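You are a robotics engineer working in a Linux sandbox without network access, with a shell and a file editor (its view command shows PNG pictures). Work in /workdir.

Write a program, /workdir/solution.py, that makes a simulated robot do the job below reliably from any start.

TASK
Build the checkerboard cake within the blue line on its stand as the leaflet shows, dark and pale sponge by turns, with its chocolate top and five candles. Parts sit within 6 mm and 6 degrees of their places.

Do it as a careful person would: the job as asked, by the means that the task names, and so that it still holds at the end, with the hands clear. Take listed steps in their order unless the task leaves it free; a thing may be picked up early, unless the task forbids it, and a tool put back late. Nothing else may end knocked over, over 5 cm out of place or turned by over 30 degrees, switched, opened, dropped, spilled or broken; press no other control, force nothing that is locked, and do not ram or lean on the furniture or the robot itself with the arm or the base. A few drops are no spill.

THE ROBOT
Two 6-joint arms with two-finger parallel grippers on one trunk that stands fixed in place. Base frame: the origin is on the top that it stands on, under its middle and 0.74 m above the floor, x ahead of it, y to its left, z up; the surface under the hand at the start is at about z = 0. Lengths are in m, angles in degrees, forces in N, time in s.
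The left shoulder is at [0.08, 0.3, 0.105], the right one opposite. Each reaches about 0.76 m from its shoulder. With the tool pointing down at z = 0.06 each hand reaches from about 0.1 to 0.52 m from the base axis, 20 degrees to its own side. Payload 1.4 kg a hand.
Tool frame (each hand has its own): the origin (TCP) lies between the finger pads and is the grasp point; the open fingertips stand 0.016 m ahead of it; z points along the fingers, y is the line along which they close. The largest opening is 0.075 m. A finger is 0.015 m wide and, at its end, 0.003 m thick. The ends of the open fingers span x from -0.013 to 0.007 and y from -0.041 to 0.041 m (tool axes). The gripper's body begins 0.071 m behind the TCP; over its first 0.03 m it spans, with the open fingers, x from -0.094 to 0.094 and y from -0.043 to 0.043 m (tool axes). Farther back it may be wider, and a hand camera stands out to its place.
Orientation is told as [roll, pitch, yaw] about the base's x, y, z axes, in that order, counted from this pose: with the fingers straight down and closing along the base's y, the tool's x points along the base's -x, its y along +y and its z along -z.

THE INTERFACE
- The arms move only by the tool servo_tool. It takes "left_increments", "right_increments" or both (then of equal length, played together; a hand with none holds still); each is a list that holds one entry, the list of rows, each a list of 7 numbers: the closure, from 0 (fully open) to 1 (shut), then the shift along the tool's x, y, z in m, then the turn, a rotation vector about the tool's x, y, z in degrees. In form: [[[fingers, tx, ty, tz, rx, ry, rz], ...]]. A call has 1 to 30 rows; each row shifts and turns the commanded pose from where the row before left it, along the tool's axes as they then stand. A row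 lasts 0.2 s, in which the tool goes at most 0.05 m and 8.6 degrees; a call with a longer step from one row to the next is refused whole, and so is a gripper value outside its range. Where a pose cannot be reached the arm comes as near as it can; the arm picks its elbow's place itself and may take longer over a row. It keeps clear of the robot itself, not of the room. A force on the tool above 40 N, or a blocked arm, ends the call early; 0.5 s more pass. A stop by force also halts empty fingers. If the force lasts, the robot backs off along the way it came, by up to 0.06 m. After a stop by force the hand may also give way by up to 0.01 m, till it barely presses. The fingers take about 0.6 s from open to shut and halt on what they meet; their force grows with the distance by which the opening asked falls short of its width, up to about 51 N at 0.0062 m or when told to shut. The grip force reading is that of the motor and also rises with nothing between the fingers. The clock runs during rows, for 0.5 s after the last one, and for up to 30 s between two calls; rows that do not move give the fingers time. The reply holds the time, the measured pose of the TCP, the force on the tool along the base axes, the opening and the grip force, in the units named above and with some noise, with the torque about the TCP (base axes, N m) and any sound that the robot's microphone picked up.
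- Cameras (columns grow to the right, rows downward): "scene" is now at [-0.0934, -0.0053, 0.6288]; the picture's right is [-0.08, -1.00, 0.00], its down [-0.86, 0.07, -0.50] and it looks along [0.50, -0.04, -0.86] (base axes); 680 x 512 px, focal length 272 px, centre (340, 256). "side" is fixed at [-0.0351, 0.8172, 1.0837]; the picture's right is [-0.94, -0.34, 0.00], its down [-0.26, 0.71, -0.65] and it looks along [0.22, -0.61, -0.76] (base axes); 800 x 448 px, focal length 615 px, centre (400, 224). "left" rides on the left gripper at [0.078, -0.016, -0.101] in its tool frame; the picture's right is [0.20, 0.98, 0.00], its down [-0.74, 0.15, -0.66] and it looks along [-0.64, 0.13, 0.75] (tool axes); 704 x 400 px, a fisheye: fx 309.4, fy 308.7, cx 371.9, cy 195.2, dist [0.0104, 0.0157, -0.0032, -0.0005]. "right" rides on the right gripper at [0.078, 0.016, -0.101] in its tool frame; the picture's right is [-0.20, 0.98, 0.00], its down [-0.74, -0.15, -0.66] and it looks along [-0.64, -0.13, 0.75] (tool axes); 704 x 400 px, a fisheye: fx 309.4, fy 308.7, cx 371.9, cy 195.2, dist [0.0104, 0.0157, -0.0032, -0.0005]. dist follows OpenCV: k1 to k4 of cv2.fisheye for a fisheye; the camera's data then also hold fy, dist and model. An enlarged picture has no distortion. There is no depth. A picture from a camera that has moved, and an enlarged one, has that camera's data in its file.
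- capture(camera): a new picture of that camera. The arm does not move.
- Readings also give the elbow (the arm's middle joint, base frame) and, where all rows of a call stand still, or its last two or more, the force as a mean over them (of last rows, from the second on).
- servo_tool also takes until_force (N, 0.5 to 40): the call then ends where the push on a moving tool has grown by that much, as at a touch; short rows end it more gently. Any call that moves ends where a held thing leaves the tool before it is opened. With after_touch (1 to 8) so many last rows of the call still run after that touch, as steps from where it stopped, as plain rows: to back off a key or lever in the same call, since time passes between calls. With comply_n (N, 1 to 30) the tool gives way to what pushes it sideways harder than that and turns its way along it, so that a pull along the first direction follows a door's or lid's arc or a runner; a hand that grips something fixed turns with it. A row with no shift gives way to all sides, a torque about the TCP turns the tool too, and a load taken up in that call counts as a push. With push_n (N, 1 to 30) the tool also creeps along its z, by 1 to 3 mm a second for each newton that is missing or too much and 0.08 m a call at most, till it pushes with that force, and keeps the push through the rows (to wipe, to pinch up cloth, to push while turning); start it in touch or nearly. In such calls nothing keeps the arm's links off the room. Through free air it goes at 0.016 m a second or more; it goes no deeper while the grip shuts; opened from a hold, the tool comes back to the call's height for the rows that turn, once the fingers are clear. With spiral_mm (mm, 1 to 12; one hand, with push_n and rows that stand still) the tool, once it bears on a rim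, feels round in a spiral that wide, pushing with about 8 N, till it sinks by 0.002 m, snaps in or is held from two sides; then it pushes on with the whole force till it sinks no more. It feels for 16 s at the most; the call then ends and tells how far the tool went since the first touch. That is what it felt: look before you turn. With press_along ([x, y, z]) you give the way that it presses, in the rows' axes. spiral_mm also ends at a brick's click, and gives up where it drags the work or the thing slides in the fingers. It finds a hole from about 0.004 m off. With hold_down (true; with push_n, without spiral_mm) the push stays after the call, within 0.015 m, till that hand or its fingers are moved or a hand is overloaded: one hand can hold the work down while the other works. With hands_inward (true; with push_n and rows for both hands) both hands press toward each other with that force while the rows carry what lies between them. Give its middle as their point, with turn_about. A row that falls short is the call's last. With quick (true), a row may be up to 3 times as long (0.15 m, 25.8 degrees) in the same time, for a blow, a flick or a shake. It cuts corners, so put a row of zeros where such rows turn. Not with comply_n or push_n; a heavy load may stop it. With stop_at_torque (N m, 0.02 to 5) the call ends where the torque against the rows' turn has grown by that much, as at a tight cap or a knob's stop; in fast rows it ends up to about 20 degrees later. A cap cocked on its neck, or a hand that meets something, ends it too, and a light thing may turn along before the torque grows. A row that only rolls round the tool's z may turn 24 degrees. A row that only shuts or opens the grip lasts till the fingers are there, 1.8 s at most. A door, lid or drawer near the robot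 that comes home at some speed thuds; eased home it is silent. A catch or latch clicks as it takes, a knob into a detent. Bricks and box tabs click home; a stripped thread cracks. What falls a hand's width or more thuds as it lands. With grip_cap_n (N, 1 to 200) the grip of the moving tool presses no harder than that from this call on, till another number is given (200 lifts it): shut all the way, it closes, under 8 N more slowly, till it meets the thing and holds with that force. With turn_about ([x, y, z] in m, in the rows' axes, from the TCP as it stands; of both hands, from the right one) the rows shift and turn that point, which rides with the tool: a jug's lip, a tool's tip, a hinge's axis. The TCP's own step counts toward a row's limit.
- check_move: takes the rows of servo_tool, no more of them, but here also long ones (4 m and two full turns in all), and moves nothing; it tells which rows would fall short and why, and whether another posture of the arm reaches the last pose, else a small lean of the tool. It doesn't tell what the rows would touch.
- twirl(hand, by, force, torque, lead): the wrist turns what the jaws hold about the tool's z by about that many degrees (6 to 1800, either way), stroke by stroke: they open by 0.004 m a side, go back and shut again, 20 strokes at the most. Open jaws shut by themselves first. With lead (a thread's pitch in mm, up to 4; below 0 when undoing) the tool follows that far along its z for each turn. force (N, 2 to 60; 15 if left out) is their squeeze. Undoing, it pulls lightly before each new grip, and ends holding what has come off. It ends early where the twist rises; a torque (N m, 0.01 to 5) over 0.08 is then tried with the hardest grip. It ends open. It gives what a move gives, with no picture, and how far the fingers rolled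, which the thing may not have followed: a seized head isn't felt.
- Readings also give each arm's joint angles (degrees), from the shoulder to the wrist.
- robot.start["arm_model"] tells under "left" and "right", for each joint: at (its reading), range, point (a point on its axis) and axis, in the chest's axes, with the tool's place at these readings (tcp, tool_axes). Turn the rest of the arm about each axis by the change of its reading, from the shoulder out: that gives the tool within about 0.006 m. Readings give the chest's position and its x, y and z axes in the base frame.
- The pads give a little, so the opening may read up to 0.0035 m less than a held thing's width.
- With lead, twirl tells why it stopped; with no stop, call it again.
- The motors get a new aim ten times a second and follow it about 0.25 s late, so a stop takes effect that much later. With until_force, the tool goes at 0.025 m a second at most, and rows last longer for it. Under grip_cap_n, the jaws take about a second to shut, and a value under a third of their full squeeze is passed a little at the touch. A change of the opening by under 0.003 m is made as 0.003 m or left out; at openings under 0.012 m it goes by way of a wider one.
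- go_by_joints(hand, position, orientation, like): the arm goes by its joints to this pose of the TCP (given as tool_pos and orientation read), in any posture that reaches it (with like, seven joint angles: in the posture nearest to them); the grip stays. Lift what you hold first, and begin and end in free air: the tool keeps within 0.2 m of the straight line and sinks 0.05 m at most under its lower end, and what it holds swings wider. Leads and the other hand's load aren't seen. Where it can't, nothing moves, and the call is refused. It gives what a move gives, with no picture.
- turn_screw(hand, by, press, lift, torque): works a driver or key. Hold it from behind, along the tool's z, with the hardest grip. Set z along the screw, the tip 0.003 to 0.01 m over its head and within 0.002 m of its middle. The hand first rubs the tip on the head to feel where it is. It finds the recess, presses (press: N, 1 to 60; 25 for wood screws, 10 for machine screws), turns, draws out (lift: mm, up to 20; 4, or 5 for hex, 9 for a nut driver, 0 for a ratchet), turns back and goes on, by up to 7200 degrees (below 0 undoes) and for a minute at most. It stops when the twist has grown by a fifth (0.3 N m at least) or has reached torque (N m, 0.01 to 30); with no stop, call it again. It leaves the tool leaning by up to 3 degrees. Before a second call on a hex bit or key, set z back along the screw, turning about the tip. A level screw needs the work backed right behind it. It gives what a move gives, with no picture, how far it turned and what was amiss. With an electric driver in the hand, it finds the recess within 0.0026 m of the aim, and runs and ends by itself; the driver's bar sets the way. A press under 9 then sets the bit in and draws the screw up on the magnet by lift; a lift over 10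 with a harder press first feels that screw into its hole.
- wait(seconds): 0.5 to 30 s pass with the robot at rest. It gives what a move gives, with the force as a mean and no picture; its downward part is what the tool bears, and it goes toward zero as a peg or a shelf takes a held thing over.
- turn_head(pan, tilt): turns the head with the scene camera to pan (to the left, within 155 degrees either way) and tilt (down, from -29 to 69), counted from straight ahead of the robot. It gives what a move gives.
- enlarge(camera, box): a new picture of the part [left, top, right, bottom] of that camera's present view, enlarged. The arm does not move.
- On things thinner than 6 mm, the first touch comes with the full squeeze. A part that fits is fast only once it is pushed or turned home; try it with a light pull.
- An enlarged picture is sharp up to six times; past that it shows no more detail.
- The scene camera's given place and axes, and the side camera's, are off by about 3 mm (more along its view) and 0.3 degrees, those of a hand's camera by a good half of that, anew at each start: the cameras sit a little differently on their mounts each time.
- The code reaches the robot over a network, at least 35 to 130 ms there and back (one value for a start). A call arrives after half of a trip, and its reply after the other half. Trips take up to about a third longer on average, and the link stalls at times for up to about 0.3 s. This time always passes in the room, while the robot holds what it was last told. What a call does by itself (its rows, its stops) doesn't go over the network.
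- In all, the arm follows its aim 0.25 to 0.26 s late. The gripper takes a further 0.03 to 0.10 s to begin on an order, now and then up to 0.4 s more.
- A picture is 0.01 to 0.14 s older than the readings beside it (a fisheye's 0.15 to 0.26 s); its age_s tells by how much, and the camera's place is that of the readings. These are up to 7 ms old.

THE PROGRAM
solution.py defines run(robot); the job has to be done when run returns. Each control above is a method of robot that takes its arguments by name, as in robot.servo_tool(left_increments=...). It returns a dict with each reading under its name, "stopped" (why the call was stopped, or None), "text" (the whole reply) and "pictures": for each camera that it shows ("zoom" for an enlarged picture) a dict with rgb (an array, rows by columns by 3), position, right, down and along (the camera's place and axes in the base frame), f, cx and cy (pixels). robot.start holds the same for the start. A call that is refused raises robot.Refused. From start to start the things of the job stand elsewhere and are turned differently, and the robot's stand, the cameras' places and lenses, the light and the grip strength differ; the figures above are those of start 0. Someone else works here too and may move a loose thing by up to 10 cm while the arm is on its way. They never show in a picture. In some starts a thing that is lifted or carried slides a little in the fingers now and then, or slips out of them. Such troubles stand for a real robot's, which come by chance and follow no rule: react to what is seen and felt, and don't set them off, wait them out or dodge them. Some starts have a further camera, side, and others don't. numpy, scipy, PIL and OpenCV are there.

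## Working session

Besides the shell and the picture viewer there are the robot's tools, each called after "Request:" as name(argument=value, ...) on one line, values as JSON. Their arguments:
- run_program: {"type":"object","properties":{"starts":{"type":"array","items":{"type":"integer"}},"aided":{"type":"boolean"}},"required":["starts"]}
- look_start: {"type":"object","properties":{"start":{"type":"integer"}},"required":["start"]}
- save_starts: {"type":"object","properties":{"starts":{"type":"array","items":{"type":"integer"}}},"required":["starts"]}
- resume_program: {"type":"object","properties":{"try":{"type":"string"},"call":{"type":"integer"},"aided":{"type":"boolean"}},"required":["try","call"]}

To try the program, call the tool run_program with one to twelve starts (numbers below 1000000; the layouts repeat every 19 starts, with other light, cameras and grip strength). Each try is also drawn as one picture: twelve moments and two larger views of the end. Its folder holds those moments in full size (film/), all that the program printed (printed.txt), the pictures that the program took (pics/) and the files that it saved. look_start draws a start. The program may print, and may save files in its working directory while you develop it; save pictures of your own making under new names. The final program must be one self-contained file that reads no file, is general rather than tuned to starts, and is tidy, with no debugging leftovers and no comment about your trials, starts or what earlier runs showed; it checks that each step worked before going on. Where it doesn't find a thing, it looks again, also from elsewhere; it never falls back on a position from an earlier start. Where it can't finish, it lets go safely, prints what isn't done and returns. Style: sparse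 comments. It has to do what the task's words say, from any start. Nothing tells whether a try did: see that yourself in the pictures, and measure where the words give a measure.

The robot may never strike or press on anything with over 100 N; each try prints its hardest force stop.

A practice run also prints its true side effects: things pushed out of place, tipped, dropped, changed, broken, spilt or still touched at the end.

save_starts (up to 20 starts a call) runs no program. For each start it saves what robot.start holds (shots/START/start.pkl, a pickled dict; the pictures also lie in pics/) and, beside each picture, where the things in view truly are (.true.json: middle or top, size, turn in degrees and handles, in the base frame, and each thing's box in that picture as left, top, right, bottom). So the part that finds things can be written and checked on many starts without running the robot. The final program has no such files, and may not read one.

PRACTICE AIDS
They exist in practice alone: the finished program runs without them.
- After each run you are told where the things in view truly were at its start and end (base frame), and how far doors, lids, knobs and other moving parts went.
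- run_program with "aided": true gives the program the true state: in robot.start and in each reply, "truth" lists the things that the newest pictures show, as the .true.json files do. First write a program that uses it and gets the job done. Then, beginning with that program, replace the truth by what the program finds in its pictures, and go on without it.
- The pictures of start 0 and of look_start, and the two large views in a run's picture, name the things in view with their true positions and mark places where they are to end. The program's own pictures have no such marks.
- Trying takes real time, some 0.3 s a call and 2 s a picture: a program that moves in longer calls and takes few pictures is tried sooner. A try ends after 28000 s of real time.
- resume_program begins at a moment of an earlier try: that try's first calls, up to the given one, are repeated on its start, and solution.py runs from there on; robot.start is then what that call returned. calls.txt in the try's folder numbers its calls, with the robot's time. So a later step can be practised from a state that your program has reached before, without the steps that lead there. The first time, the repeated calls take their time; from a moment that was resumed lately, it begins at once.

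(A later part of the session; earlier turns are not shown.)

Request:
run_program(starts=[121,140,141,137,136,154,142,143,144,145,146,147], aided=true)

```text
start 121: the program ran to its end; ended at 1293 s after 709 calls; force stops 0; side effects: none; picture: runs/050_start121/film.png
truly, at the start (base frame, m): cake stand middle [0.417, -0.12, 0.034], turned -90.0 degrees; chocolate sponge round middle [0.312, -0.28, 0.027], turned -90.0 degrees; small vanilla sponge ring middle [0.19, -0.498, 0.023], turned 175.0 degrees; large chocolate sponge ring middle [0.454, 0.24, 0.027], turned -90.0 degrees; vanilla sponge round middle [0.39, -0.287, 0.027], turned 170.0 degrees; small chocolate sponge ring middle [0.19, -0.362, 0.022], turned 140.0 degrees; large vanilla sponge ring middle [0.29, 0.24, 0.027], turned -90.0 degrees; chocolate sponge round middle [0.477, -0.306, 0.027], turned 2.0 degrees; small vanilla sponge ring middle [0.292, 0.08, 0.027], turned -90.0 degrees; large chocolate sponge ring middle [0.452, 0.075, 0.027], turned -90.0 degrees; chocolate cake top middle [0.442, -0.45, 0.026], turned -90.0 degrees; birthday candle middle [0.244, -0.04, 0.054], turned -90.0 degrees; birthday candle middle [0.244, -0.085, 0.054], turned -90.0 degrees; birthday candle middle [0.244, -0.13, 0.054], turned -90.0 degrees; birthday candle middle [0.244, -0.175, 0.054], turned -90.0 degrees; birthday candle middle [0.244, -0.22, 0.054], turned -90.0 degrees
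truly, at the end (base frame, m): cake stand middle [0.417, -0.12, 0.034], turned -90.0 degrees; chocolate sponge round middle [0.417, -0.122, 0.067], turned -43.0 degrees; small vanilla sponge ring middle [0.42, -0.119, 0.119], turned -127.0 degrees; large chocolate sponge ring middle [0.42, -0.12, 0.119], turned -149.0 degrees; vanilla sponge round middle [0.418, -0.12, 0.093], turned -151.0 degrees; small chocolate sponge ring middle [0.418, -0.119, 0.093], turned -137.0 degrees; large vanilla sponge ring middle [0.419, -0.12, 0.093], turned -124.0 degrees; chocolate sponge round middle [0.42, -0.12, 0.119], turned 39.0 degrees; small vanilla sponge ring middle [0.418, -0.121, 0.067], turned -124.0 degrees; large chocolate sponge ring middle [0.419, -0.12, 0.067], turned -103.0 degrees; chocolate cake top middle [0.417, -0.12, 0.144], turned -16.0 degrees; birthday candle middle [0.432, -0.068, 0.172], turned -93.0 degrees; birthday candle middle [0.47, -0.118, 0.172], turned -106.0 degrees; birthday candle middle [0.435, -0.171, 0.172], turned -98.0 degrees; birthday candle middle [0.372, -0.09, 0.172], turned -71.0 degrees; birthday candle middle [0.374, -0.153, 0.172], turned -49.0 degrees
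6 the dark large ring has not stayed in its place
7 the pale small ring does not go down into its place
9 the dark top has not stayed in its place
finished [1.2, 1.1, 1.2, 0.9, 3.7, 3.7, 2.4, 2.1, 1.9, 1.0]

start 140: the program ran to its end; ended at 1127 s after 604 calls; force stops 0; side effects: none; picture: runs/050_start140/film.png
truly, at the start (base frame, m): cake stand middle [0.417, -0.12, 0.034], turned -90.0 degrees; chocolate sponge round middle [0.312, -0.28, 0.027], turned -90.0 degrees; small vanilla sponge ring middle [0.19, -0.498, 0.023], turned 175.0 degrees; large chocolate sponge ring middle [0.454, 0.24, 0.027], turned -90.0 degrees; vanilla sponge round middle [0.39, -0.287, 0.027], turned 170.0 degrees; small chocolate sponge ring middle [0.19, -0.362, 0.022], turned 140.0 degrees; large vanilla sponge ring middle [0.29, 0.24, 0.027], turned -90.0 degrees; chocolate sponge round middle [0.477, -0.306, 0.027], turned 2.0 degrees; small vanilla sponge ring middle [0.292, 0.08, 0.027], turned -90.0 degrees; large chocolate sponge ring middle [0.452, 0.075, 0.027], turned -90.0 degrees; chocolate cake top middle [0.442, -0.45, 0.026], turned -90.0 degrees; birthday candle middle [0.244, -0.04, 0.054], turned -90.0 degrees; birthday candle middle [0.244, -0.085, 0.054], turned -90.0 degrees; birthday candle middle [0.244, -0.13, 0.054], turned -90.0 degrees; birthday candle middle [0.244, -0.175, 0.054], turned -90.0 degrees; birthday candle middle [0.244, -0.22, 0.054], turned -90.0 degrees
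truly, at the end (base frame, m): cake stand middle [0.417, -0.12, 0.034], turned -90.0 degrees; chocolate sponge round middle [0.418, -0.12, 0.119], turned -54.0 degrees; large chocolate sponge ring middle [0.418, -0.12, 0.119], turned -150.0 degrees; vanilla sponge round middle [0.42, -0.12, 0.093], turned -154.0 degrees; small chocolate sponge ring middle [0.419, -0.12, 0.093], turned -134.0 degrees; large vanilla sponge ring middle [0.418, -0.12, 0.093], turned -125.0 degrees; chocolate sponge round middle [0.418, -0.12, 0.067], turned 50.0 degrees; small vanilla sponge ring middle [0.418, -0.12, 0.067], turned -123.0 degrees; large chocolate sponge ring middle [0.418, -0.12, 0.067], turned -103.0 degrees; chocolate cake top middle [0.416, -0.12, 0.144], turned -18.0 degrees; birthday candle middle [0.432, -0.069, 0.172], turned -94.0 degrees; birthday candle middle [0.47, -0.12, 0.172], turned -108.0 degrees; birthday candle middle [0.433, -0.172, 0.172], turned -98.0 degrees; birthday candle middle [0.373, -0.089, 0.172], turned -72.0 degrees; birthday candle middle [0.373, -0.153, 0.172], turned -50.0 degrees; folded red t-shirt middle [0.229, 0.755, 0.031], turned -89.0 degrees
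finished [1.3, 0.4, 0.4, 0.2, 3.0, 3.0, 0.7, 1.5, 1.6, 1.2]

start 141: the program ran to its end; ended at 1846 s after 1009 calls; force stops 0; side effects: none; picture: runs/050_start141/film.png
truly, at the start (base frame, m): cake stand middle [0.415, -0.191, 0.034], turned -90.0 degrees; chocolate sponge round middle [0.31, -0.351, 0.027], turned -90.0 degrees; small vanilla sponge ring middle [0.19, -0.579, 0.023], turned -89.0 degrees; large chocolate sponge ring middle [0.452, 0.169, 0.027], turned -90.0 degrees; vanilla sponge round middle [0.389, -0.38, 0.027], turned -60.0 degrees; small chocolate sponge ring middle [0.166, -0.431, 0.02], turned 11.0 degrees; large vanilla sponge ring middle [0.288, 0.169, 0.027], turned -90.0 degrees; chocolate sponge round middle [0.467, -0.329, 0.027], turned -167.0 degrees; small vanilla sponge ring middle [0.29, 0.009, 0.027], turned -90.0 degrees; large chocolate sponge ring middle [0.45, 0.004, 0.027], turned -90.0 degrees; chocolate cake top middle [0.439, -0.521, 0.026], turned -90.0 degrees; birthday candle middle [0.242, -0.111, 0.054], turned -90.0 degrees; birthday candle middle [0.242, -0.156, 0.054], turned -90.0 degrees; birthday candle middle [0.242, -0.201, 0.054], turned -90.0 degrees; birthday candle middle [0.242, -0.246, 0.054], turned -90.0 degrees; birthday candle middle [0.242, -0.291, 0.054], turned -90.0 degrees
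truly, at the end (base frame, m): cake stand middle [0.415, -0.191, 0.034], turned -90.0 degrees; chocolate sponge round middle [0.416, -0.19, 0.067], turned -42.0 degrees; small vanilla sponge ring middle [0.412, -0.19, 0.119], turned 9.0 degrees; large chocolate sponge ring middle [0.412, -0.19, 0.119], turned -168.0 degrees; vanilla sponge round middle [0.415, -0.193, 0.093], turned -11.0 degrees; small chocolate sponge ring middle [0.415, -0.192, 0.093], turned 58.0 degrees; large vanilla sponge ring middle [0.414, -0.191, 0.093], turned -118.0 degrees; chocolate sponge round middle [0.412, -0.19, 0.119], turned -153.0 degrees; small vanilla sponge ring middle [0.416, -0.19, 0.067], turned -127.0 degrees; large chocolate sponge ring middle [0.417, -0.19, 0.067], turned -117.0 degrees; chocolate cake top middle [0.414, -0.191, 0.144], turned -90.0 degrees; birthday candle middle [0.467, -0.191, 0.172], turned -108.0 degrees; birthday candle middle [0.43, -0.14, 0.172], turned -83.0 degrees; birthday candle middle [0.431, -0.242, 0.172], turned -71.0 degrees; birthday candle middle [0.37, -0.223, 0.172], turned -49.0 degrees; birthday candle middle [0.37, -0.16, 0.172], turned -26.0 degrees
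3 the pale large ring has not stayed in its place
4 the dark small ring does not go down into its place
4 the dark small ring does not go down into its place
4 the dark small ring does not go down into its place
4 the dark small ring does not go down into its place
4 the right hand cannot reach its goal
6 the dark large ring has not stayed in its place
6 the dark large ring has not stayed in its place
9 the right arm was stopped: stopped in row 6 (right hand): the held thing left the tool; the commande
finished [1.5, 0.4, 0.3, 3.1, 4.3, 4.2, 2.0, 2.7, 2.8, 1.5]

start 137: the program ran to its end; ended at 1203 s after 680 calls; force stops 0; side effects: none; picture: runs/050_start137/film.png
truly, at the start (base frame, m): cake stand middle [0.417, -0.07, 0.034], turned -90.0 degrees; chocolate sponge round middle [0.312, -0.23, 0.027], turned -90.0 degrees; small vanilla sponge ring middle [0.237, -0.458, 0.027], turned 94.0 degrees; large chocolate sponge ring middle [0.454, 0.29, 0.027], turned -90.0 degrees; vanilla sponge round middle [0.409, -0.287, 0.027], turned 93.0 degrees; small chocolate sponge ring middle [0.203, -0.331, 0.025], turned 67.0 degrees; large vanilla sponge ring middle [0.29, 0.29, 0.027], turned -90.0 degrees; chocolate sponge round middle [0.489, -0.249, 0.027], turned 76.0 degrees; small vanilla sponge ring middle [0.292, 0.13, 0.027], turned -90.0 degrees; large chocolate sponge ring middle [0.452, 0.125, 0.027], turned -90.0 degrees; chocolate cake top middle [0.442, -0.4, 0.026], turned -90.0 degrees; birthday candle middle [0.244, 0.01, 0.054], turned -90.0 degrees; birthday candle middle [0.244, -0.035, 0.054], turned -90.0 degrees; birthday candle middle [0.244, -0.08, 0.054], turned -90.0 degrees; birthday candle middle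 [0.244, -0.125, 0.054], turned -90.0 degrees; birthday candle middle [0.244, -0.17, 0.054], turned -90.0 degrees
truly, at the end (base frame, m): cake stand middle [0.417, -0.07, 0.034], turned -90.0 degrees; chocolate sponge round middle [0.415, -0.07, 0.067], turned -53.0 degrees; small vanilla sponge ring middle [0.416, -0.07, 0.067], turned 166.0 degrees; large chocolate sponge ring middle [0.415, -0.071, 0.067], turned -121.0 degrees; vanilla sponge round middle [0.417, -0.069, 0.093], turned 141.0 degrees; small chocolate sponge ring middle [0.417, -0.07, 0.093], turned 143.0 degrees; large vanilla sponge ring middle [0.417, -0.071, 0.093], turned -125.0 degrees; chocolate sponge round middle [0.418, -0.069, 0.119], turned 111.0 degrees; small vanilla sponge ring middle [0.418, -0.07, 0.119], turned -113.0 degrees; large chocolate sponge ring middle [0.416, -0.07, 0.119], turned -99.0 degrees; chocolate cake top middle [0.416, -0.07, 0.144], turned -19.0 degrees; birthday candle middle [0.47, -0.071, 0.172], turned -105.0 degrees; birthday candle middle [0.434, -0.019, 0.172], turned -74.0 degrees; birthday candle middle [0.432, -0.122, 0.172], turned -108.0 degrees; birthday candle middle [0.373, -0.037, 0.172], turned -95.0 degrees; birthday candle middle [0.372, -0.101, 0.172], turned -72.0 degrees
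0 the dark large ring has not stayed in its place
3 the pale large ring is not where it was
finished [1.6, 2.2, 2.3, 0.7, 1.2, 1.3, 1.4, 0.5, 0.5, 1.1]

start 136: the program ran to its end; ended at 1045 s after 594 calls; force stops 0; side effects: none; picture: runs/050_start136/film.png
truly, at the start (base frame, m): cake stand middle [0.416, -0.058, 0.034], turned -90.0 degrees; chocolate sponge round middle [0.311, -0.218, 0.027], turned -90.0 degrees; small vanilla sponge ring middle [0.223, -0.454, 0.027], turned -40.0 degrees; large chocolate sponge ring middle [0.453, 0.302, 0.027], turned -90.0 degrees; vanilla sponge round middle [0.373, -0.254, 0.027], turned 6.0 degrees; small chocolate sponge ring middle [0.276, -0.323, 0.027], turned -90.0 degrees; large vanilla sponge ring middle [0.289, 0.302, 0.027], turned -90.0 degrees; chocolate sponge round middle [0.484, -0.262, 0.027], turned -132.0 degrees; small vanilla sponge ring middle [0.291, 0.142, 0.027], turned -90.0 degrees; large chocolate sponge ring middle [0.451, 0.137, 0.027], turned -90.0 degrees; chocolate cake top middle [0.441, -0.388, 0.026], turned -90.0 degrees; birthday candle middle [0.243, 0.022, 0.054], turned -90.0 degrees; birthday candle middle [0.243, -0.023, 0.054], turned -90.0 degrees; birthday candle middle [0.243, -0.068, 0.054], turned -90.0 degrees; birthday candle middle [0.243, -0.113, 0.054], turned -90.0 degrees; birthday candle middle [0.243, -0.158, 0.054], turned -90.0 degrees
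truly, at the end (base frame, m): cake stand middle [0.416, -0.058, 0.034], turned -90.0 degrees; chocolate sponge round middle [0.415, -0.058, 0.067], turned -66.0 degrees; small vanilla sponge ring middle [0.415, -0.058, 0.067], turned 45.0 degrees; large chocolate sponge ring middle [0.415, -0.058, 0.067], turned -123.0 degrees; vanilla sponge round middle [0.418, -0.059, 0.093], turned 40.0 degrees; small chocolate sponge ring middle [0.418, -0.06, 0.093], turned -43.0 degrees; large vanilla sponge ring middle [0.418, -0.06, 0.093], turned -111.0 degrees; chocolate sponge round middle [0.416, -0.06, 0.119], turned -96.0 degrees; small vanilla sponge ring middle [0.416, -0.06, 0.119], turned -113.0 degrees; large chocolate sponge ring middle [0.415, -0.059, 0.119], turned -112.0 degrees; chocolate cake top middle [0.416, -0.059, 0.144], turned -18.0 degrees; birthday candle middle [0.432, -0.008, 0.172], turned -74.0 degrees; birthday candle middle [0.47, -0.06, 0.172], turned -116.0 degrees; birthday candle middle [0.372, -0.027, 0.172], turned -94.0 degrees; birthday candle middle [0.432, -0.111, 0.172], turned -95.0 degrees; birthday candle middle [0.371, -0.09, 0.172], turned -84.0 degrees
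3 the pale large ring has not stayed in its place
finished [0.8, 1.5, 1.6, 2.1, 2.3, 2.2, 1.4, 2.2, 2.3, 1.2]

start 154: the program ran to its end; ended at 918 s after 541 calls; force stops 0; side effects: none; picture: runs/050_start154/film.png
truly, at the start (base frame, m): cake stand middle [0.416, -0.23, 0.034], turned -90.0 degrees; chocolate sponge round middle [0.31, -0.389, 0.027], turned -90.0 degrees; small vanilla sponge ring middle [0.214, -0.625, 0.027], turned -96.0 degrees; large chocolate sponge ring middle [0.454, 0.13, 0.027], turned -90.0 degrees; vanilla sponge round middle [0.395, -0.389, 0.027], turned -90.0 degrees; small chocolate sponge ring middle [0.221, -0.487, 0.027], turned -84.0 degrees; large vanilla sponge ring middle [0.29, 0.131, 0.027], turned -90.0 degrees; chocolate sponge round middle [0.48, -0.39, 0.027], turned -90.0 degrees; small vanilla sponge ring middle [0.291, -0.029, 0.027], turned -90.0 degrees; large chocolate sponge ring middle [0.451, -0.035, 0.027], turned -90.0 degrees; chocolate cake top middle [0.44, -0.56, 0.026], turned -90.0 degrees; birthday candle middle [0.243, -0.149, 0.054], turned -90.0 degrees; birthday candle middle [0.243, -0.194, 0.054], turned -90.0 degrees; birthday candle middle [0.243, -0.239, 0.054], turned -90.0 degrees; birthday candle middle [0.243, -0.284, 0.054], turned -90.0 degrees; birthday candle middle [0.243, -0.329, 0.054], turned -90.0 degrees
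truly, at the end (base frame, m): cake stand middle [0.416, -0.23, 0.034], turned -90.0 degrees; chocolate sponge round middle [0.418, -0.23, 0.119], turned -42.0 degrees; small vanilla sponge ring middle [0.417, -0.229, 0.119], turned -11.0 degrees; large chocolate sponge ring middle [0.417, -0.229, 0.119], turned -115.0 degrees; vanilla sponge round middle [0.415, -0.228, 0.093], turned -44.0 degrees; small chocolate sponge ring middle [0.416, -0.228, 0.093], turned -21.0 degrees; large vanilla sponge ring middle [0.416, -0.228, 0.093], turned -132.0 degrees; chocolate sponge round middle [0.417, -0.23, 0.067], turned -43.0 degrees; small vanilla sponge ring middle [0.417, -0.231, 0.067], turned -126.0 degrees; large chocolate sponge ring middle [0.416, -0.23, 0.067], turned -117.0 degrees; chocolate cake top middle [0.417, -0.229, 0.144], turned -18.0 degrees; birthday candle middle [0.471, -0.229, 0.172], turned -107.0 degrees; birthday candle middle [0.433, -0.178, 0.172], turned -73.0 degrees; birthday candle middle [0.373, -0.262, 0.172], turned -73.0 degrees; birthday candle middle [0.373, -0.198, 0.172], turned -37.0 degrees; birthday candle middle [0.434, -0.281, 0.172], turned -36.0 degrees
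finished [0.5, 1.9, 1.9, 1.6, 1.4, 1.5, 0.7, 1.2, 1.2, 0.7]

start 142: the program ran to its end; ended at 1106 s after 622 calls; force stops 0; side effects: none; picture: runs/050_start142/film.png
truly, at the start (base frame, m): cake stand middle [0.417, -0.12, 0.034], turned -90.0 degrees; chocolate sponge round middle [0.312, -0.28, 0.027], turned -90.0 degrees; small vanilla sponge ring middle [0.24, -0.515, 0.027], turned 116.0 degrees; large chocolate sponge ring middle [0.454, 0.24, 0.027], turned -90.0 degrees; vanilla sponge round middle [0.386, -0.297, 0.027], turned -128.0 degrees; small chocolate sponge ring middle [0.277, -0.385, 0.027], turned -90.0 degrees; large vanilla sponge ring middle [0.29, 0.24, 0.027], turned -90.0 degrees; chocolate sponge round middle [0.485, -0.301, 0.027], turned 21.0 degrees; small vanilla sponge ring middle [0.292, 0.08, 0.027], turned -90.0 degrees; large chocolate sponge ring middle [0.452, 0.075, 0.027], turned -90.0 degrees; chocolate cake top middle [0.442, -0.45, 0.026], turned -90.0 degrees; birthday candle middle [0.244, -0.04, 0.054], turned -90.0 degrees; birthday candle middle [0.244, -0.085, 0.054], turned -90.0 degrees; birthday candle middle [0.244, -0.13, 0.054], turned -90.0 degrees; birthday candle middle [0.244, -0.175, 0.054], turned -90.0 degrees; birthday candle middle [0.244, -0.22, 0.054], turned -90.0 degrees
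truly, at the end (base frame, m): cake stand middle [0.417, -0.12, 0.034], turned -90.0 degrees; chocolate sponge round middle [0.417, -0.121, 0.119], turned -54.0 degrees; large chocolate sponge ring middle [0.417, -0.12, 0.119], turned -124.0 degrees; vanilla sponge round middle [0.418, -0.12, 0.093], turned -45.0 degrees; small chocolate sponge ring middle [0.418, -0.121, 0.093], turned -42.0 degrees; large vanilla sponge ring middle [0.416, -0.121, 0.093], turned -113.0 degrees; chocolate sponge round middle [0.418, -0.121, 0.067], turned 69.0 degrees; small vanilla sponge ring middle [0.417, -0.121, 0.119], turned -125.0 degrees; large chocolate sponge ring middle [0.417, -0.12, 0.067], turned -102.0 degrees; chocolate cake top middle [0.417, -0.119, 0.144], turned -18.0 degrees; birthday candle middle [0.433, -0.067, 0.172], turned -97.0 degrees; birthday candle middle [0.471, -0.118, 0.172], turned -109.0 degrees; birthday candle middle [0.434, -0.17, 0.172], turned -97.0 degrees; birthday candle middle [0.373, -0.088, 0.172], turned -73.0 degrees; birthday candle middle [0.374, -0.151, 0.172], turned -50.0 degrees; birch pastry board middle [0.372, -0.12, 0.017], turned -90.0 degrees
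5 the right hand cannot reach its goal
finished [0.0, 0.6, 0.6, 1.5, 1.7, 1.7, 0.5, 1.4, 1.4, 1.0]

start 143: the program ran to its end; ended at 1013 s after 573 calls; force stops 0; side effects: none; picture: runs/050_start143/film.png
truly, at the start (base frame, m): cake stand middle [0.417, -0.07, 0.034], turned -90.0 degrees; chocolate sponge round middle [0.312, -0.23, 0.027], turned -90.0 degrees; small vanilla sponge ring middle [0.277, -0.455, 0.027], turned -90.0 degrees; large chocolate sponge ring middle [0.454, 0.29, 0.027], turned -90.0 degrees; vanilla sponge round middle [0.382, -0.23, 0.027], turned 1.0 degrees; small chocolate sponge ring middle [0.201, -0.332, 0.025], turned 89.0 degrees; large vanilla sponge ring middle [0.29, 0.29, 0.027], turned -90.0 degrees; chocolate sponge round middle [0.479, -0.252, 0.027], turned -166.0 degrees; small vanilla sponge ring middle [0.292, 0.13, 0.027], turned -90.0 degrees; large chocolate sponge ring middle [0.452, 0.125, 0.027], turned -90.0 degrees; chocolate cake top middle [0.442, -0.4, 0.026], turned -90.0 degrees; birthday candle middle [0.244, 0.01, 0.054], turned -90.0 degrees; birthday candle middle [0.244, -0.035, 0.054], turned -90.0 degrees; birthday candle middle [0.244, -0.08, 0.054], turned -90.0 degrees; birthday candle middle [0.244, -0.125, 0.054], turned -90.0 degrees; birthday candle middle [0.244, -0.17, 0.054], turned -90.0 degrees
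truly, at the end (base frame, m): cake stand middle [0.417, -0.07, 0.034], turned -90.0 degrees; chocolate sponge round middle [0.416, -0.07, 0.067], turned -54.0 degrees; small vanilla sponge ring middle [0.417, -0.07, 0.067], turned -19.0 degrees; large chocolate sponge ring middle [0.416, -0.07, 0.067], turned -137.0 degrees; vanilla sponge round middle [0.418, -0.071, 0.093], turned 37.0 degrees; small chocolate sponge ring middle [0.418, -0.071, 0.093], turned -170.0 degrees; large vanilla sponge ring middle [0.418, -0.072, 0.093], turned -150.0 degrees; chocolate sponge round middle [0.418, -0.071, 0.119], turned -119.0 degrees; small vanilla sponge ring middle [0.417, -0.071, 0.119], turned -112.0 degrees; large chocolate sponge ring middle [0.416, -0.071, 0.119], turned -100.0 degrees; chocolate cake top middle [0.418, -0.07, 0.144], turned -17.0 degrees; birthday candle middle [0.472, -0.068, 0.172], turned -107.0 degrees; birthday candle middle [0.433, -0.019, 0.172], turned -106.0 degrees; birthday candle middle [0.436, -0.121, 0.172], turned -97.0 degrees; birthday candle middle [0.373, -0.04, 0.172], turned -85.0 degrees; birthday candle middle [0.375, -0.103, 0.172], turned -87.0 degrees
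4 the right arm was stopped: out of reach
finished [1.7, 0.6, 0.5, 1.6, 1.7, 1.7, 1.9, 0.6, 0.6, 0.4]

start 144: the program ran to its end; ended at 1511 s after 828 calls; force stops 0; side effects: none; picture: runs/050_start144/film.png
truly, at the start (base frame, m): cake stand middle [0.417, -0.07, 0.034], turned -90.0 degrees; chocolate sponge round middle [0.312, -0.23, 0.027], turned -90.0 degrees; small vanilla sponge ring middle [0.176, -0.435, 0.021], turned 161.0 degrees; large chocolate sponge ring middle [0.454, 0.29, 0.027], turned -90.0 degrees; vanilla sponge round middle [0.381, -0.214, 0.027], turned -26.0 degrees; small chocolate sponge ring middle [0.217, -0.297, 0.027], turned -176.0 degrees; large vanilla sponge ring middle [0.29, 0.29, 0.027], turned -90.0 degrees; chocolate sponge round middle [0.483, -0.259, 0.027], turned 140.0 degrees; small vanilla sponge ring middle [0.292, 0.13, 0.027], turned -90.0 degrees; large chocolate sponge ring middle [0.452, 0.125, 0.027], turned -90.0 degrees; chocolate cake top middle [0.442, -0.4, 0.026], turned -90.0 degrees; birthday candle middle [0.244, 0.01, 0.054], turned -90.0 degrees; birthday candle middle [0.244, -0.035, 0.054], turned -90.0 degrees; birthday candle middle [0.244, -0.08, 0.054], turned -90.0 degrees; birthday candle middle [0.244, -0.125, 0.054], turned -90.0 degrees; birthday candle middle [0.244, -0.17, 0.054], turned -90.0 degrees
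truly, at the end (base frame, m): cake stand middle [0.417, -0.07, 0.034], turned -90.0 degrees; chocolate sponge round middle [0.419, -0.07, 0.119], turned 20.0 degrees; small vanilla sponge ring middle [0.418, -0.071, 0.119], turned -80.0 degrees; large chocolate sponge ring middle [0.418, -0.07, 0.119], turned -126.0 degrees; vanilla sponge round middle [0.418, -0.07, 0.093], turned 35.0 degrees; small chocolate sponge ring middle [0.418, -0.071, 0.093], turned -104.0 degrees; large vanilla sponge ring middle [0.418, -0.071, 0.093], turned -153.0 degrees; chocolate sponge round middle [0.418, -0.069, 0.067], turned -176.0 degrees; small vanilla sponge ring middle [0.418, -0.068, 0.067], turned -147.0 degrees; large chocolate sponge ring middle [0.42, -0.069, 0.067], turned -127.0 degrees; chocolate cake top middle [0.418, -0.069, 0.144], turned -18.0 degrees; birthday candle middle [0.473, -0.068, 0.172], turned -114.0 degrees; birthday candle middle [0.435, -0.018, 0.172], turned -120.0 degrees; birthday candle middle [0.436, -0.12, 0.172], turned -107.0 degrees; birthday candle middle [0.375, -0.038, 0.172], turned -93.0 degrees; birthday candle middle [0.375, -0.101, 0.172], turned -72.0 degrees
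1 the pale small ring does not go down into its place
2 the dark round has slid in the fingers
3 the pale large ring has not stayed in its place
8 the dark round is not where it was
finished [1.9, 1.1, 1.2, 0.8, 1.8, 1.8, 0.3, 1.3, 1.2, 1.0]

start 145: the program ran to its end; ended at 1141 s after 638 calls; force stops 0; side effects: none; picture: runs/050_start145/film.png
truly, at the start (base frame, m): cake stand middle [0.417, -0.07, 0.034], turned -90.0 degrees; chocolate sponge round middle [0.312, -0.23, 0.027], turned -90.0 degrees; small vanilla sponge ring middle [0.191, -0.464, 0.023], turned 146.0 degrees; large chocolate sponge ring middle [0.454, 0.29, 0.027], turned -90.0 degrees; vanilla sponge round middle [0.414, -0.208, 0.027], turned 101.0 degrees; small chocolate sponge ring middle [0.206, -0.309, 0.026], turned 88.0 degrees; large vanilla sponge ring middle [0.29, 0.29, 0.027], turned -90.0 degrees; chocolate sponge round middle [0.487, -0.277, 0.027], turned -2.0 degrees; small vanilla sponge ring middle [0.292, 0.13, 0.027], turned -90.0 degrees; large chocolate sponge ring middle [0.452, 0.125, 0.027], turned -90.0 degrees; chocolate cake top middle [0.442, -0.4, 0.026], turned -90.0 degrees; birthday candle middle [0.244, 0.01, 0.054], turned -90.0 degrees; birthday candle middle [0.244, -0.035, 0.054], turned -90.0 degrees; birthday candle middle [0.244, -0.08, 0.054], turned -90.0 degrees; birthday candle middle [0.244, -0.125, 0.054], turned -90.0 degrees; birthday candle middle [0.244, -0.17, 0.054], turned -90.0 degrees
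truly, at the end (base frame, m): cake stand middle [0.417, -0.07, 0.034], turned -90.0 degrees; chocolate sponge round middle [0.415, -0.072, 0.119], turned -53.0 degrees; small vanilla sponge ring middle [0.418, -0.07, 0.067], turned -116.0 degrees; large chocolate sponge ring middle [0.416, -0.071, 0.119], turned -149.0 degrees; vanilla sponge round middle [0.42, -0.069, 0.093], turned 140.0 degrees; small chocolate sponge ring middle [0.42, -0.069, 0.093], turned 163.0 degrees; large vanilla sponge ring middle [0.419, -0.07, 0.093], turned -113.0 degrees; chocolate sponge round middle [0.418, -0.071, 0.067], turned 46.0 degrees; small vanilla sponge ring middle [0.416, -0.071, 0.119], turned -114.0 degrees; large chocolate sponge ring middle [0.419, -0.07, 0.067], turned -127.0 degrees; chocolate cake top middle [0.416, -0.07, 0.144], turned -19.0 degrees; birthday candle middle [0.47, -0.072, 0.172], turned -114.0 degrees; birthday candle middle [0.433, -0.02, 0.172], turned -104.0 degrees; birthday candle middle [0.431, -0.123, 0.172], turned -96.0 degrees; birthday candle middle [0.373, -0.038, 0.172], turned -84.0 degrees; birthday candle middle [0.372, -0.102, 0.172], turned -73.0 degrees
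5 the right hand cannot reach its goal
finished [1.4, 1.3, 1.3, 1.5, 3.2, 3.1, 1.3, 2.2, 2.3, 1.9]

start 146: the program ran to its end; ended at 1249 s after 695 calls; force stops 0; side effects: none; picture: runs/050_start146/film.png
truly, at the start (base frame, m): cake stand middle [0.412, -0.056, 0.034], turned -90.0 degrees; chocolate sponge round middle [0.308, -0.217, 0.027], turned -90.0 degrees; small vanilla sponge ring middle [0.275, -0.442, 0.027], turned -90.0 degrees; large chocolate sponge ring middle [0.447, 0.304, 0.027], turned -90.0 degrees; vanilla sponge round middle [0.393, -0.216, 0.027], turned -90.0 degrees; small chocolate sponge ring middle [0.183, -0.316, 0.022], turned -55.0 degrees; large vanilla sponge ring middle [0.283, 0.303, 0.027], turned -90.0 degrees; chocolate sponge round middle [0.467, -0.214, 0.027], turned 28.0 degrees; small vanilla sponge ring middle [0.286, 0.143, 0.027], turned -90.0 degrees; large chocolate sponge ring middle [0.446, 0.139, 0.027], turned -90.0 degrees; chocolate cake top middle [0.439, -0.386, 0.026], turned -90.0 degrees; birthday candle middle [0.239, 0.023, 0.054], turned -90.0 degrees; birthday candle middle [0.239, -0.022, 0.054], turned -90.0 degrees; birthday candle middle [0.239, -0.067, 0.054], turned -90.0 degrees; birthday candle middle [0.24, -0.112, 0.054], turned -90.0 degrees; birthday candle middle [0.24, -0.157, 0.054], turned -90.0 degrees
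truly, at the end (base frame, m): cake stand middle [0.412, -0.056, 0.034], turned -90.0 degrees; chocolate sponge round middle [0.414, -0.058, 0.119], turned -54.0 degrees; small vanilla sponge ring middle [0.413, -0.056, 0.067], turned -18.0 degrees; large chocolate sponge ring middle [0.412, -0.056, 0.067], turned -137.0 degrees; vanilla sponge round middle [0.415, -0.057, 0.093], turned -52.0 degrees; small chocolate sponge ring middle [0.414, -0.057, 0.093], turned 37.0 degrees; large vanilla sponge ring middle [0.413, -0.057, 0.093], turned -113.0 degrees; chocolate sponge round middle [0.413, -0.056, 0.067], turned 63.0 degrees; small vanilla sponge ring middle [0.413, -0.058, 0.119], turned -115.0 degrees; large chocolate sponge ring middle [0.412, -0.057, 0.119], turned -100.0 degrees; chocolate cake top middle [0.412, -0.057, 0.144], turned -17.0 degrees; birthday candle middle [0.465, -0.056, 0.172], turned -115.0 degrees; birthday candle middle [0.427, -0.006, 0.172], turned -103.0 degrees; birthday candle middle [0.429, -0.108, 0.172], turned -94.0 degrees; birthday candle middle [0.368, -0.026, 0.172], turned -84.0 degrees; birthday candle middle [0.369, -0.089, 0.172], turned -86.0 degrees
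9 the dark top has not stayed in its place
finished [0.4, 0.4, 0.5, 0.6, 2.9, 2.9, 1.3, 1.2, 1.2, 1.4]

start 147: the program ran to its end; ended at 931 s after 538 calls; force stops 0; side effects: none; picture: runs/050_start147/film.png
truly, at the start (base frame, m): cake stand middle [0.417, -0.22, 0.034], turned -90.0 degrees; chocolate sponge round middle [0.312, -0.38, 0.027], turned -90.0 degrees; small vanilla sponge ring middle [0.148, -0.456, 0.013], turned 19.0 degrees; large chocolate sponge ring middle [0.454, 0.14, 0.027], turned -90.0 degrees; vanilla sponge round middle [0.395, -0.42, 0.027], turned 42.0 degrees; small chocolate sponge ring middle [0.186, -0.61, 0.022], turned 110.0 degrees; large vanilla sponge ring middle [0.29, 0.14, 0.027], turned -90.0 degrees; chocolate sponge round middle [0.48, -0.404, 0.027], turned -111.0 degrees; small vanilla sponge ring middle [0.292, -0.02, 0.027], turned -90.0 degrees; large chocolate sponge ring middle [0.452, -0.025, 0.027], turned -90.0 degrees; chocolate cake top middle [0.442, -0.55, 0.026], turned -90.0 degrees; birthday candle middle [0.244, -0.14, 0.054], turned -90.0 degrees; birthday candle middle [0.244, -0.185, 0.054], turned -90.0 degrees; birthday candle middle [0.244, -0.23, 0.054], turned -90.0 degrees; birthday candle middle [0.244, -0.275, 0.054], turned -90.0 degrees; birthday candle middle [0.244, -0.32, 0.054], turned -90.0 degrees
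truly, at the end (base frame, m): cake stand middle [0.417, -0.22, 0.034], turned -90.0 degrees; chocolate sponge round middle [0.416, -0.219, 0.119], turned -42.0 degrees; small vanilla sponge ring middle [0.415, -0.218, 0.119], turned 113.0 degrees; large chocolate sponge ring middle [0.416, -0.219, 0.119], turned -114.0 degrees; vanilla sponge round middle [0.417, -0.22, 0.093], turned 89.0 degrees; small chocolate sponge ring middle [0.416, -0.22, 0.093], turned -152.0 degrees; large vanilla sponge ring middle [0.416, -0.221, 0.093], turned -130.0 degrees; chocolate sponge round middle [0.418, -0.219, 0.067], turned -64.0 degrees; small vanilla sponge ring middle [0.418, -0.218, 0.067], turned -125.0 degrees; large chocolate sponge ring middle [0.418, -0.22, 0.067], turned -116.0 degrees; chocolate cake top middle [0.417, -0.22, 0.144], turned -19.0 degrees; birthday candle middle [0.47, -0.221, 0.172], turned -108.0 degrees; birthday candle middle [0.434, -0.169, 0.172], turned -73.0 degrees; birthday candle middle [0.433, -0.272, 0.172], turned -73.0 degrees; birthday candle middle [0.373, -0.189, 0.172], turned -50.0 degrees; birthday candle middle [0.372, -0.252, 0.172], turned -28.0 degrees
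finished [1.3, 2.4, 2.4, 1.9, 0.6, 0.6, 0.9, 2.1, 2.2, 1.1]
```

```bash
cd /workdir; cp -r src bak/src_0230; ls; wc -l src/*.py; cat dev/n.sh; ls runs | tail -30
```

```text
bak
build.py
dev
pics
runs
shots
solution.py
src
start0
starts.txt
v2.py
view_starts.py
  160 src/a_geom.py
  387 src/b_vision.py
  253 src/c_arm.py
  234 src/d_table.py
  529 src/e_baker.py
   21 src/z_run.py
 1584 total
#!/bin/bash
# n.sh RUN FROMCALL TOCALL [regex] [width]
sed -E 's/ +/ /g; s/\[ /[/g; s/ \]/]/g; s/np.float64//g' /workdir/runs/$1*/notes.txt | awk -v a=$2 -v b=$3 '{n=substr($1,2)+0} n>=a && n<=b' | grep -E "${4:-.}" | grep -v " off " | cut -c1-${5:-190}
045_start120
045_start121
045_start122
046_start130
046_start131
046_start132
046_start133
046_start134
046_start135
046_start136
046_start137
046_start138
046_start139
046_start140
046_start141
047_start121
048_start121
049_start121
050_start121
050_start136
050_start137
050_start140
050_start141
050_start142
050_start143
050_start144
050_start145
050_start146
050_start147
050_start154
```

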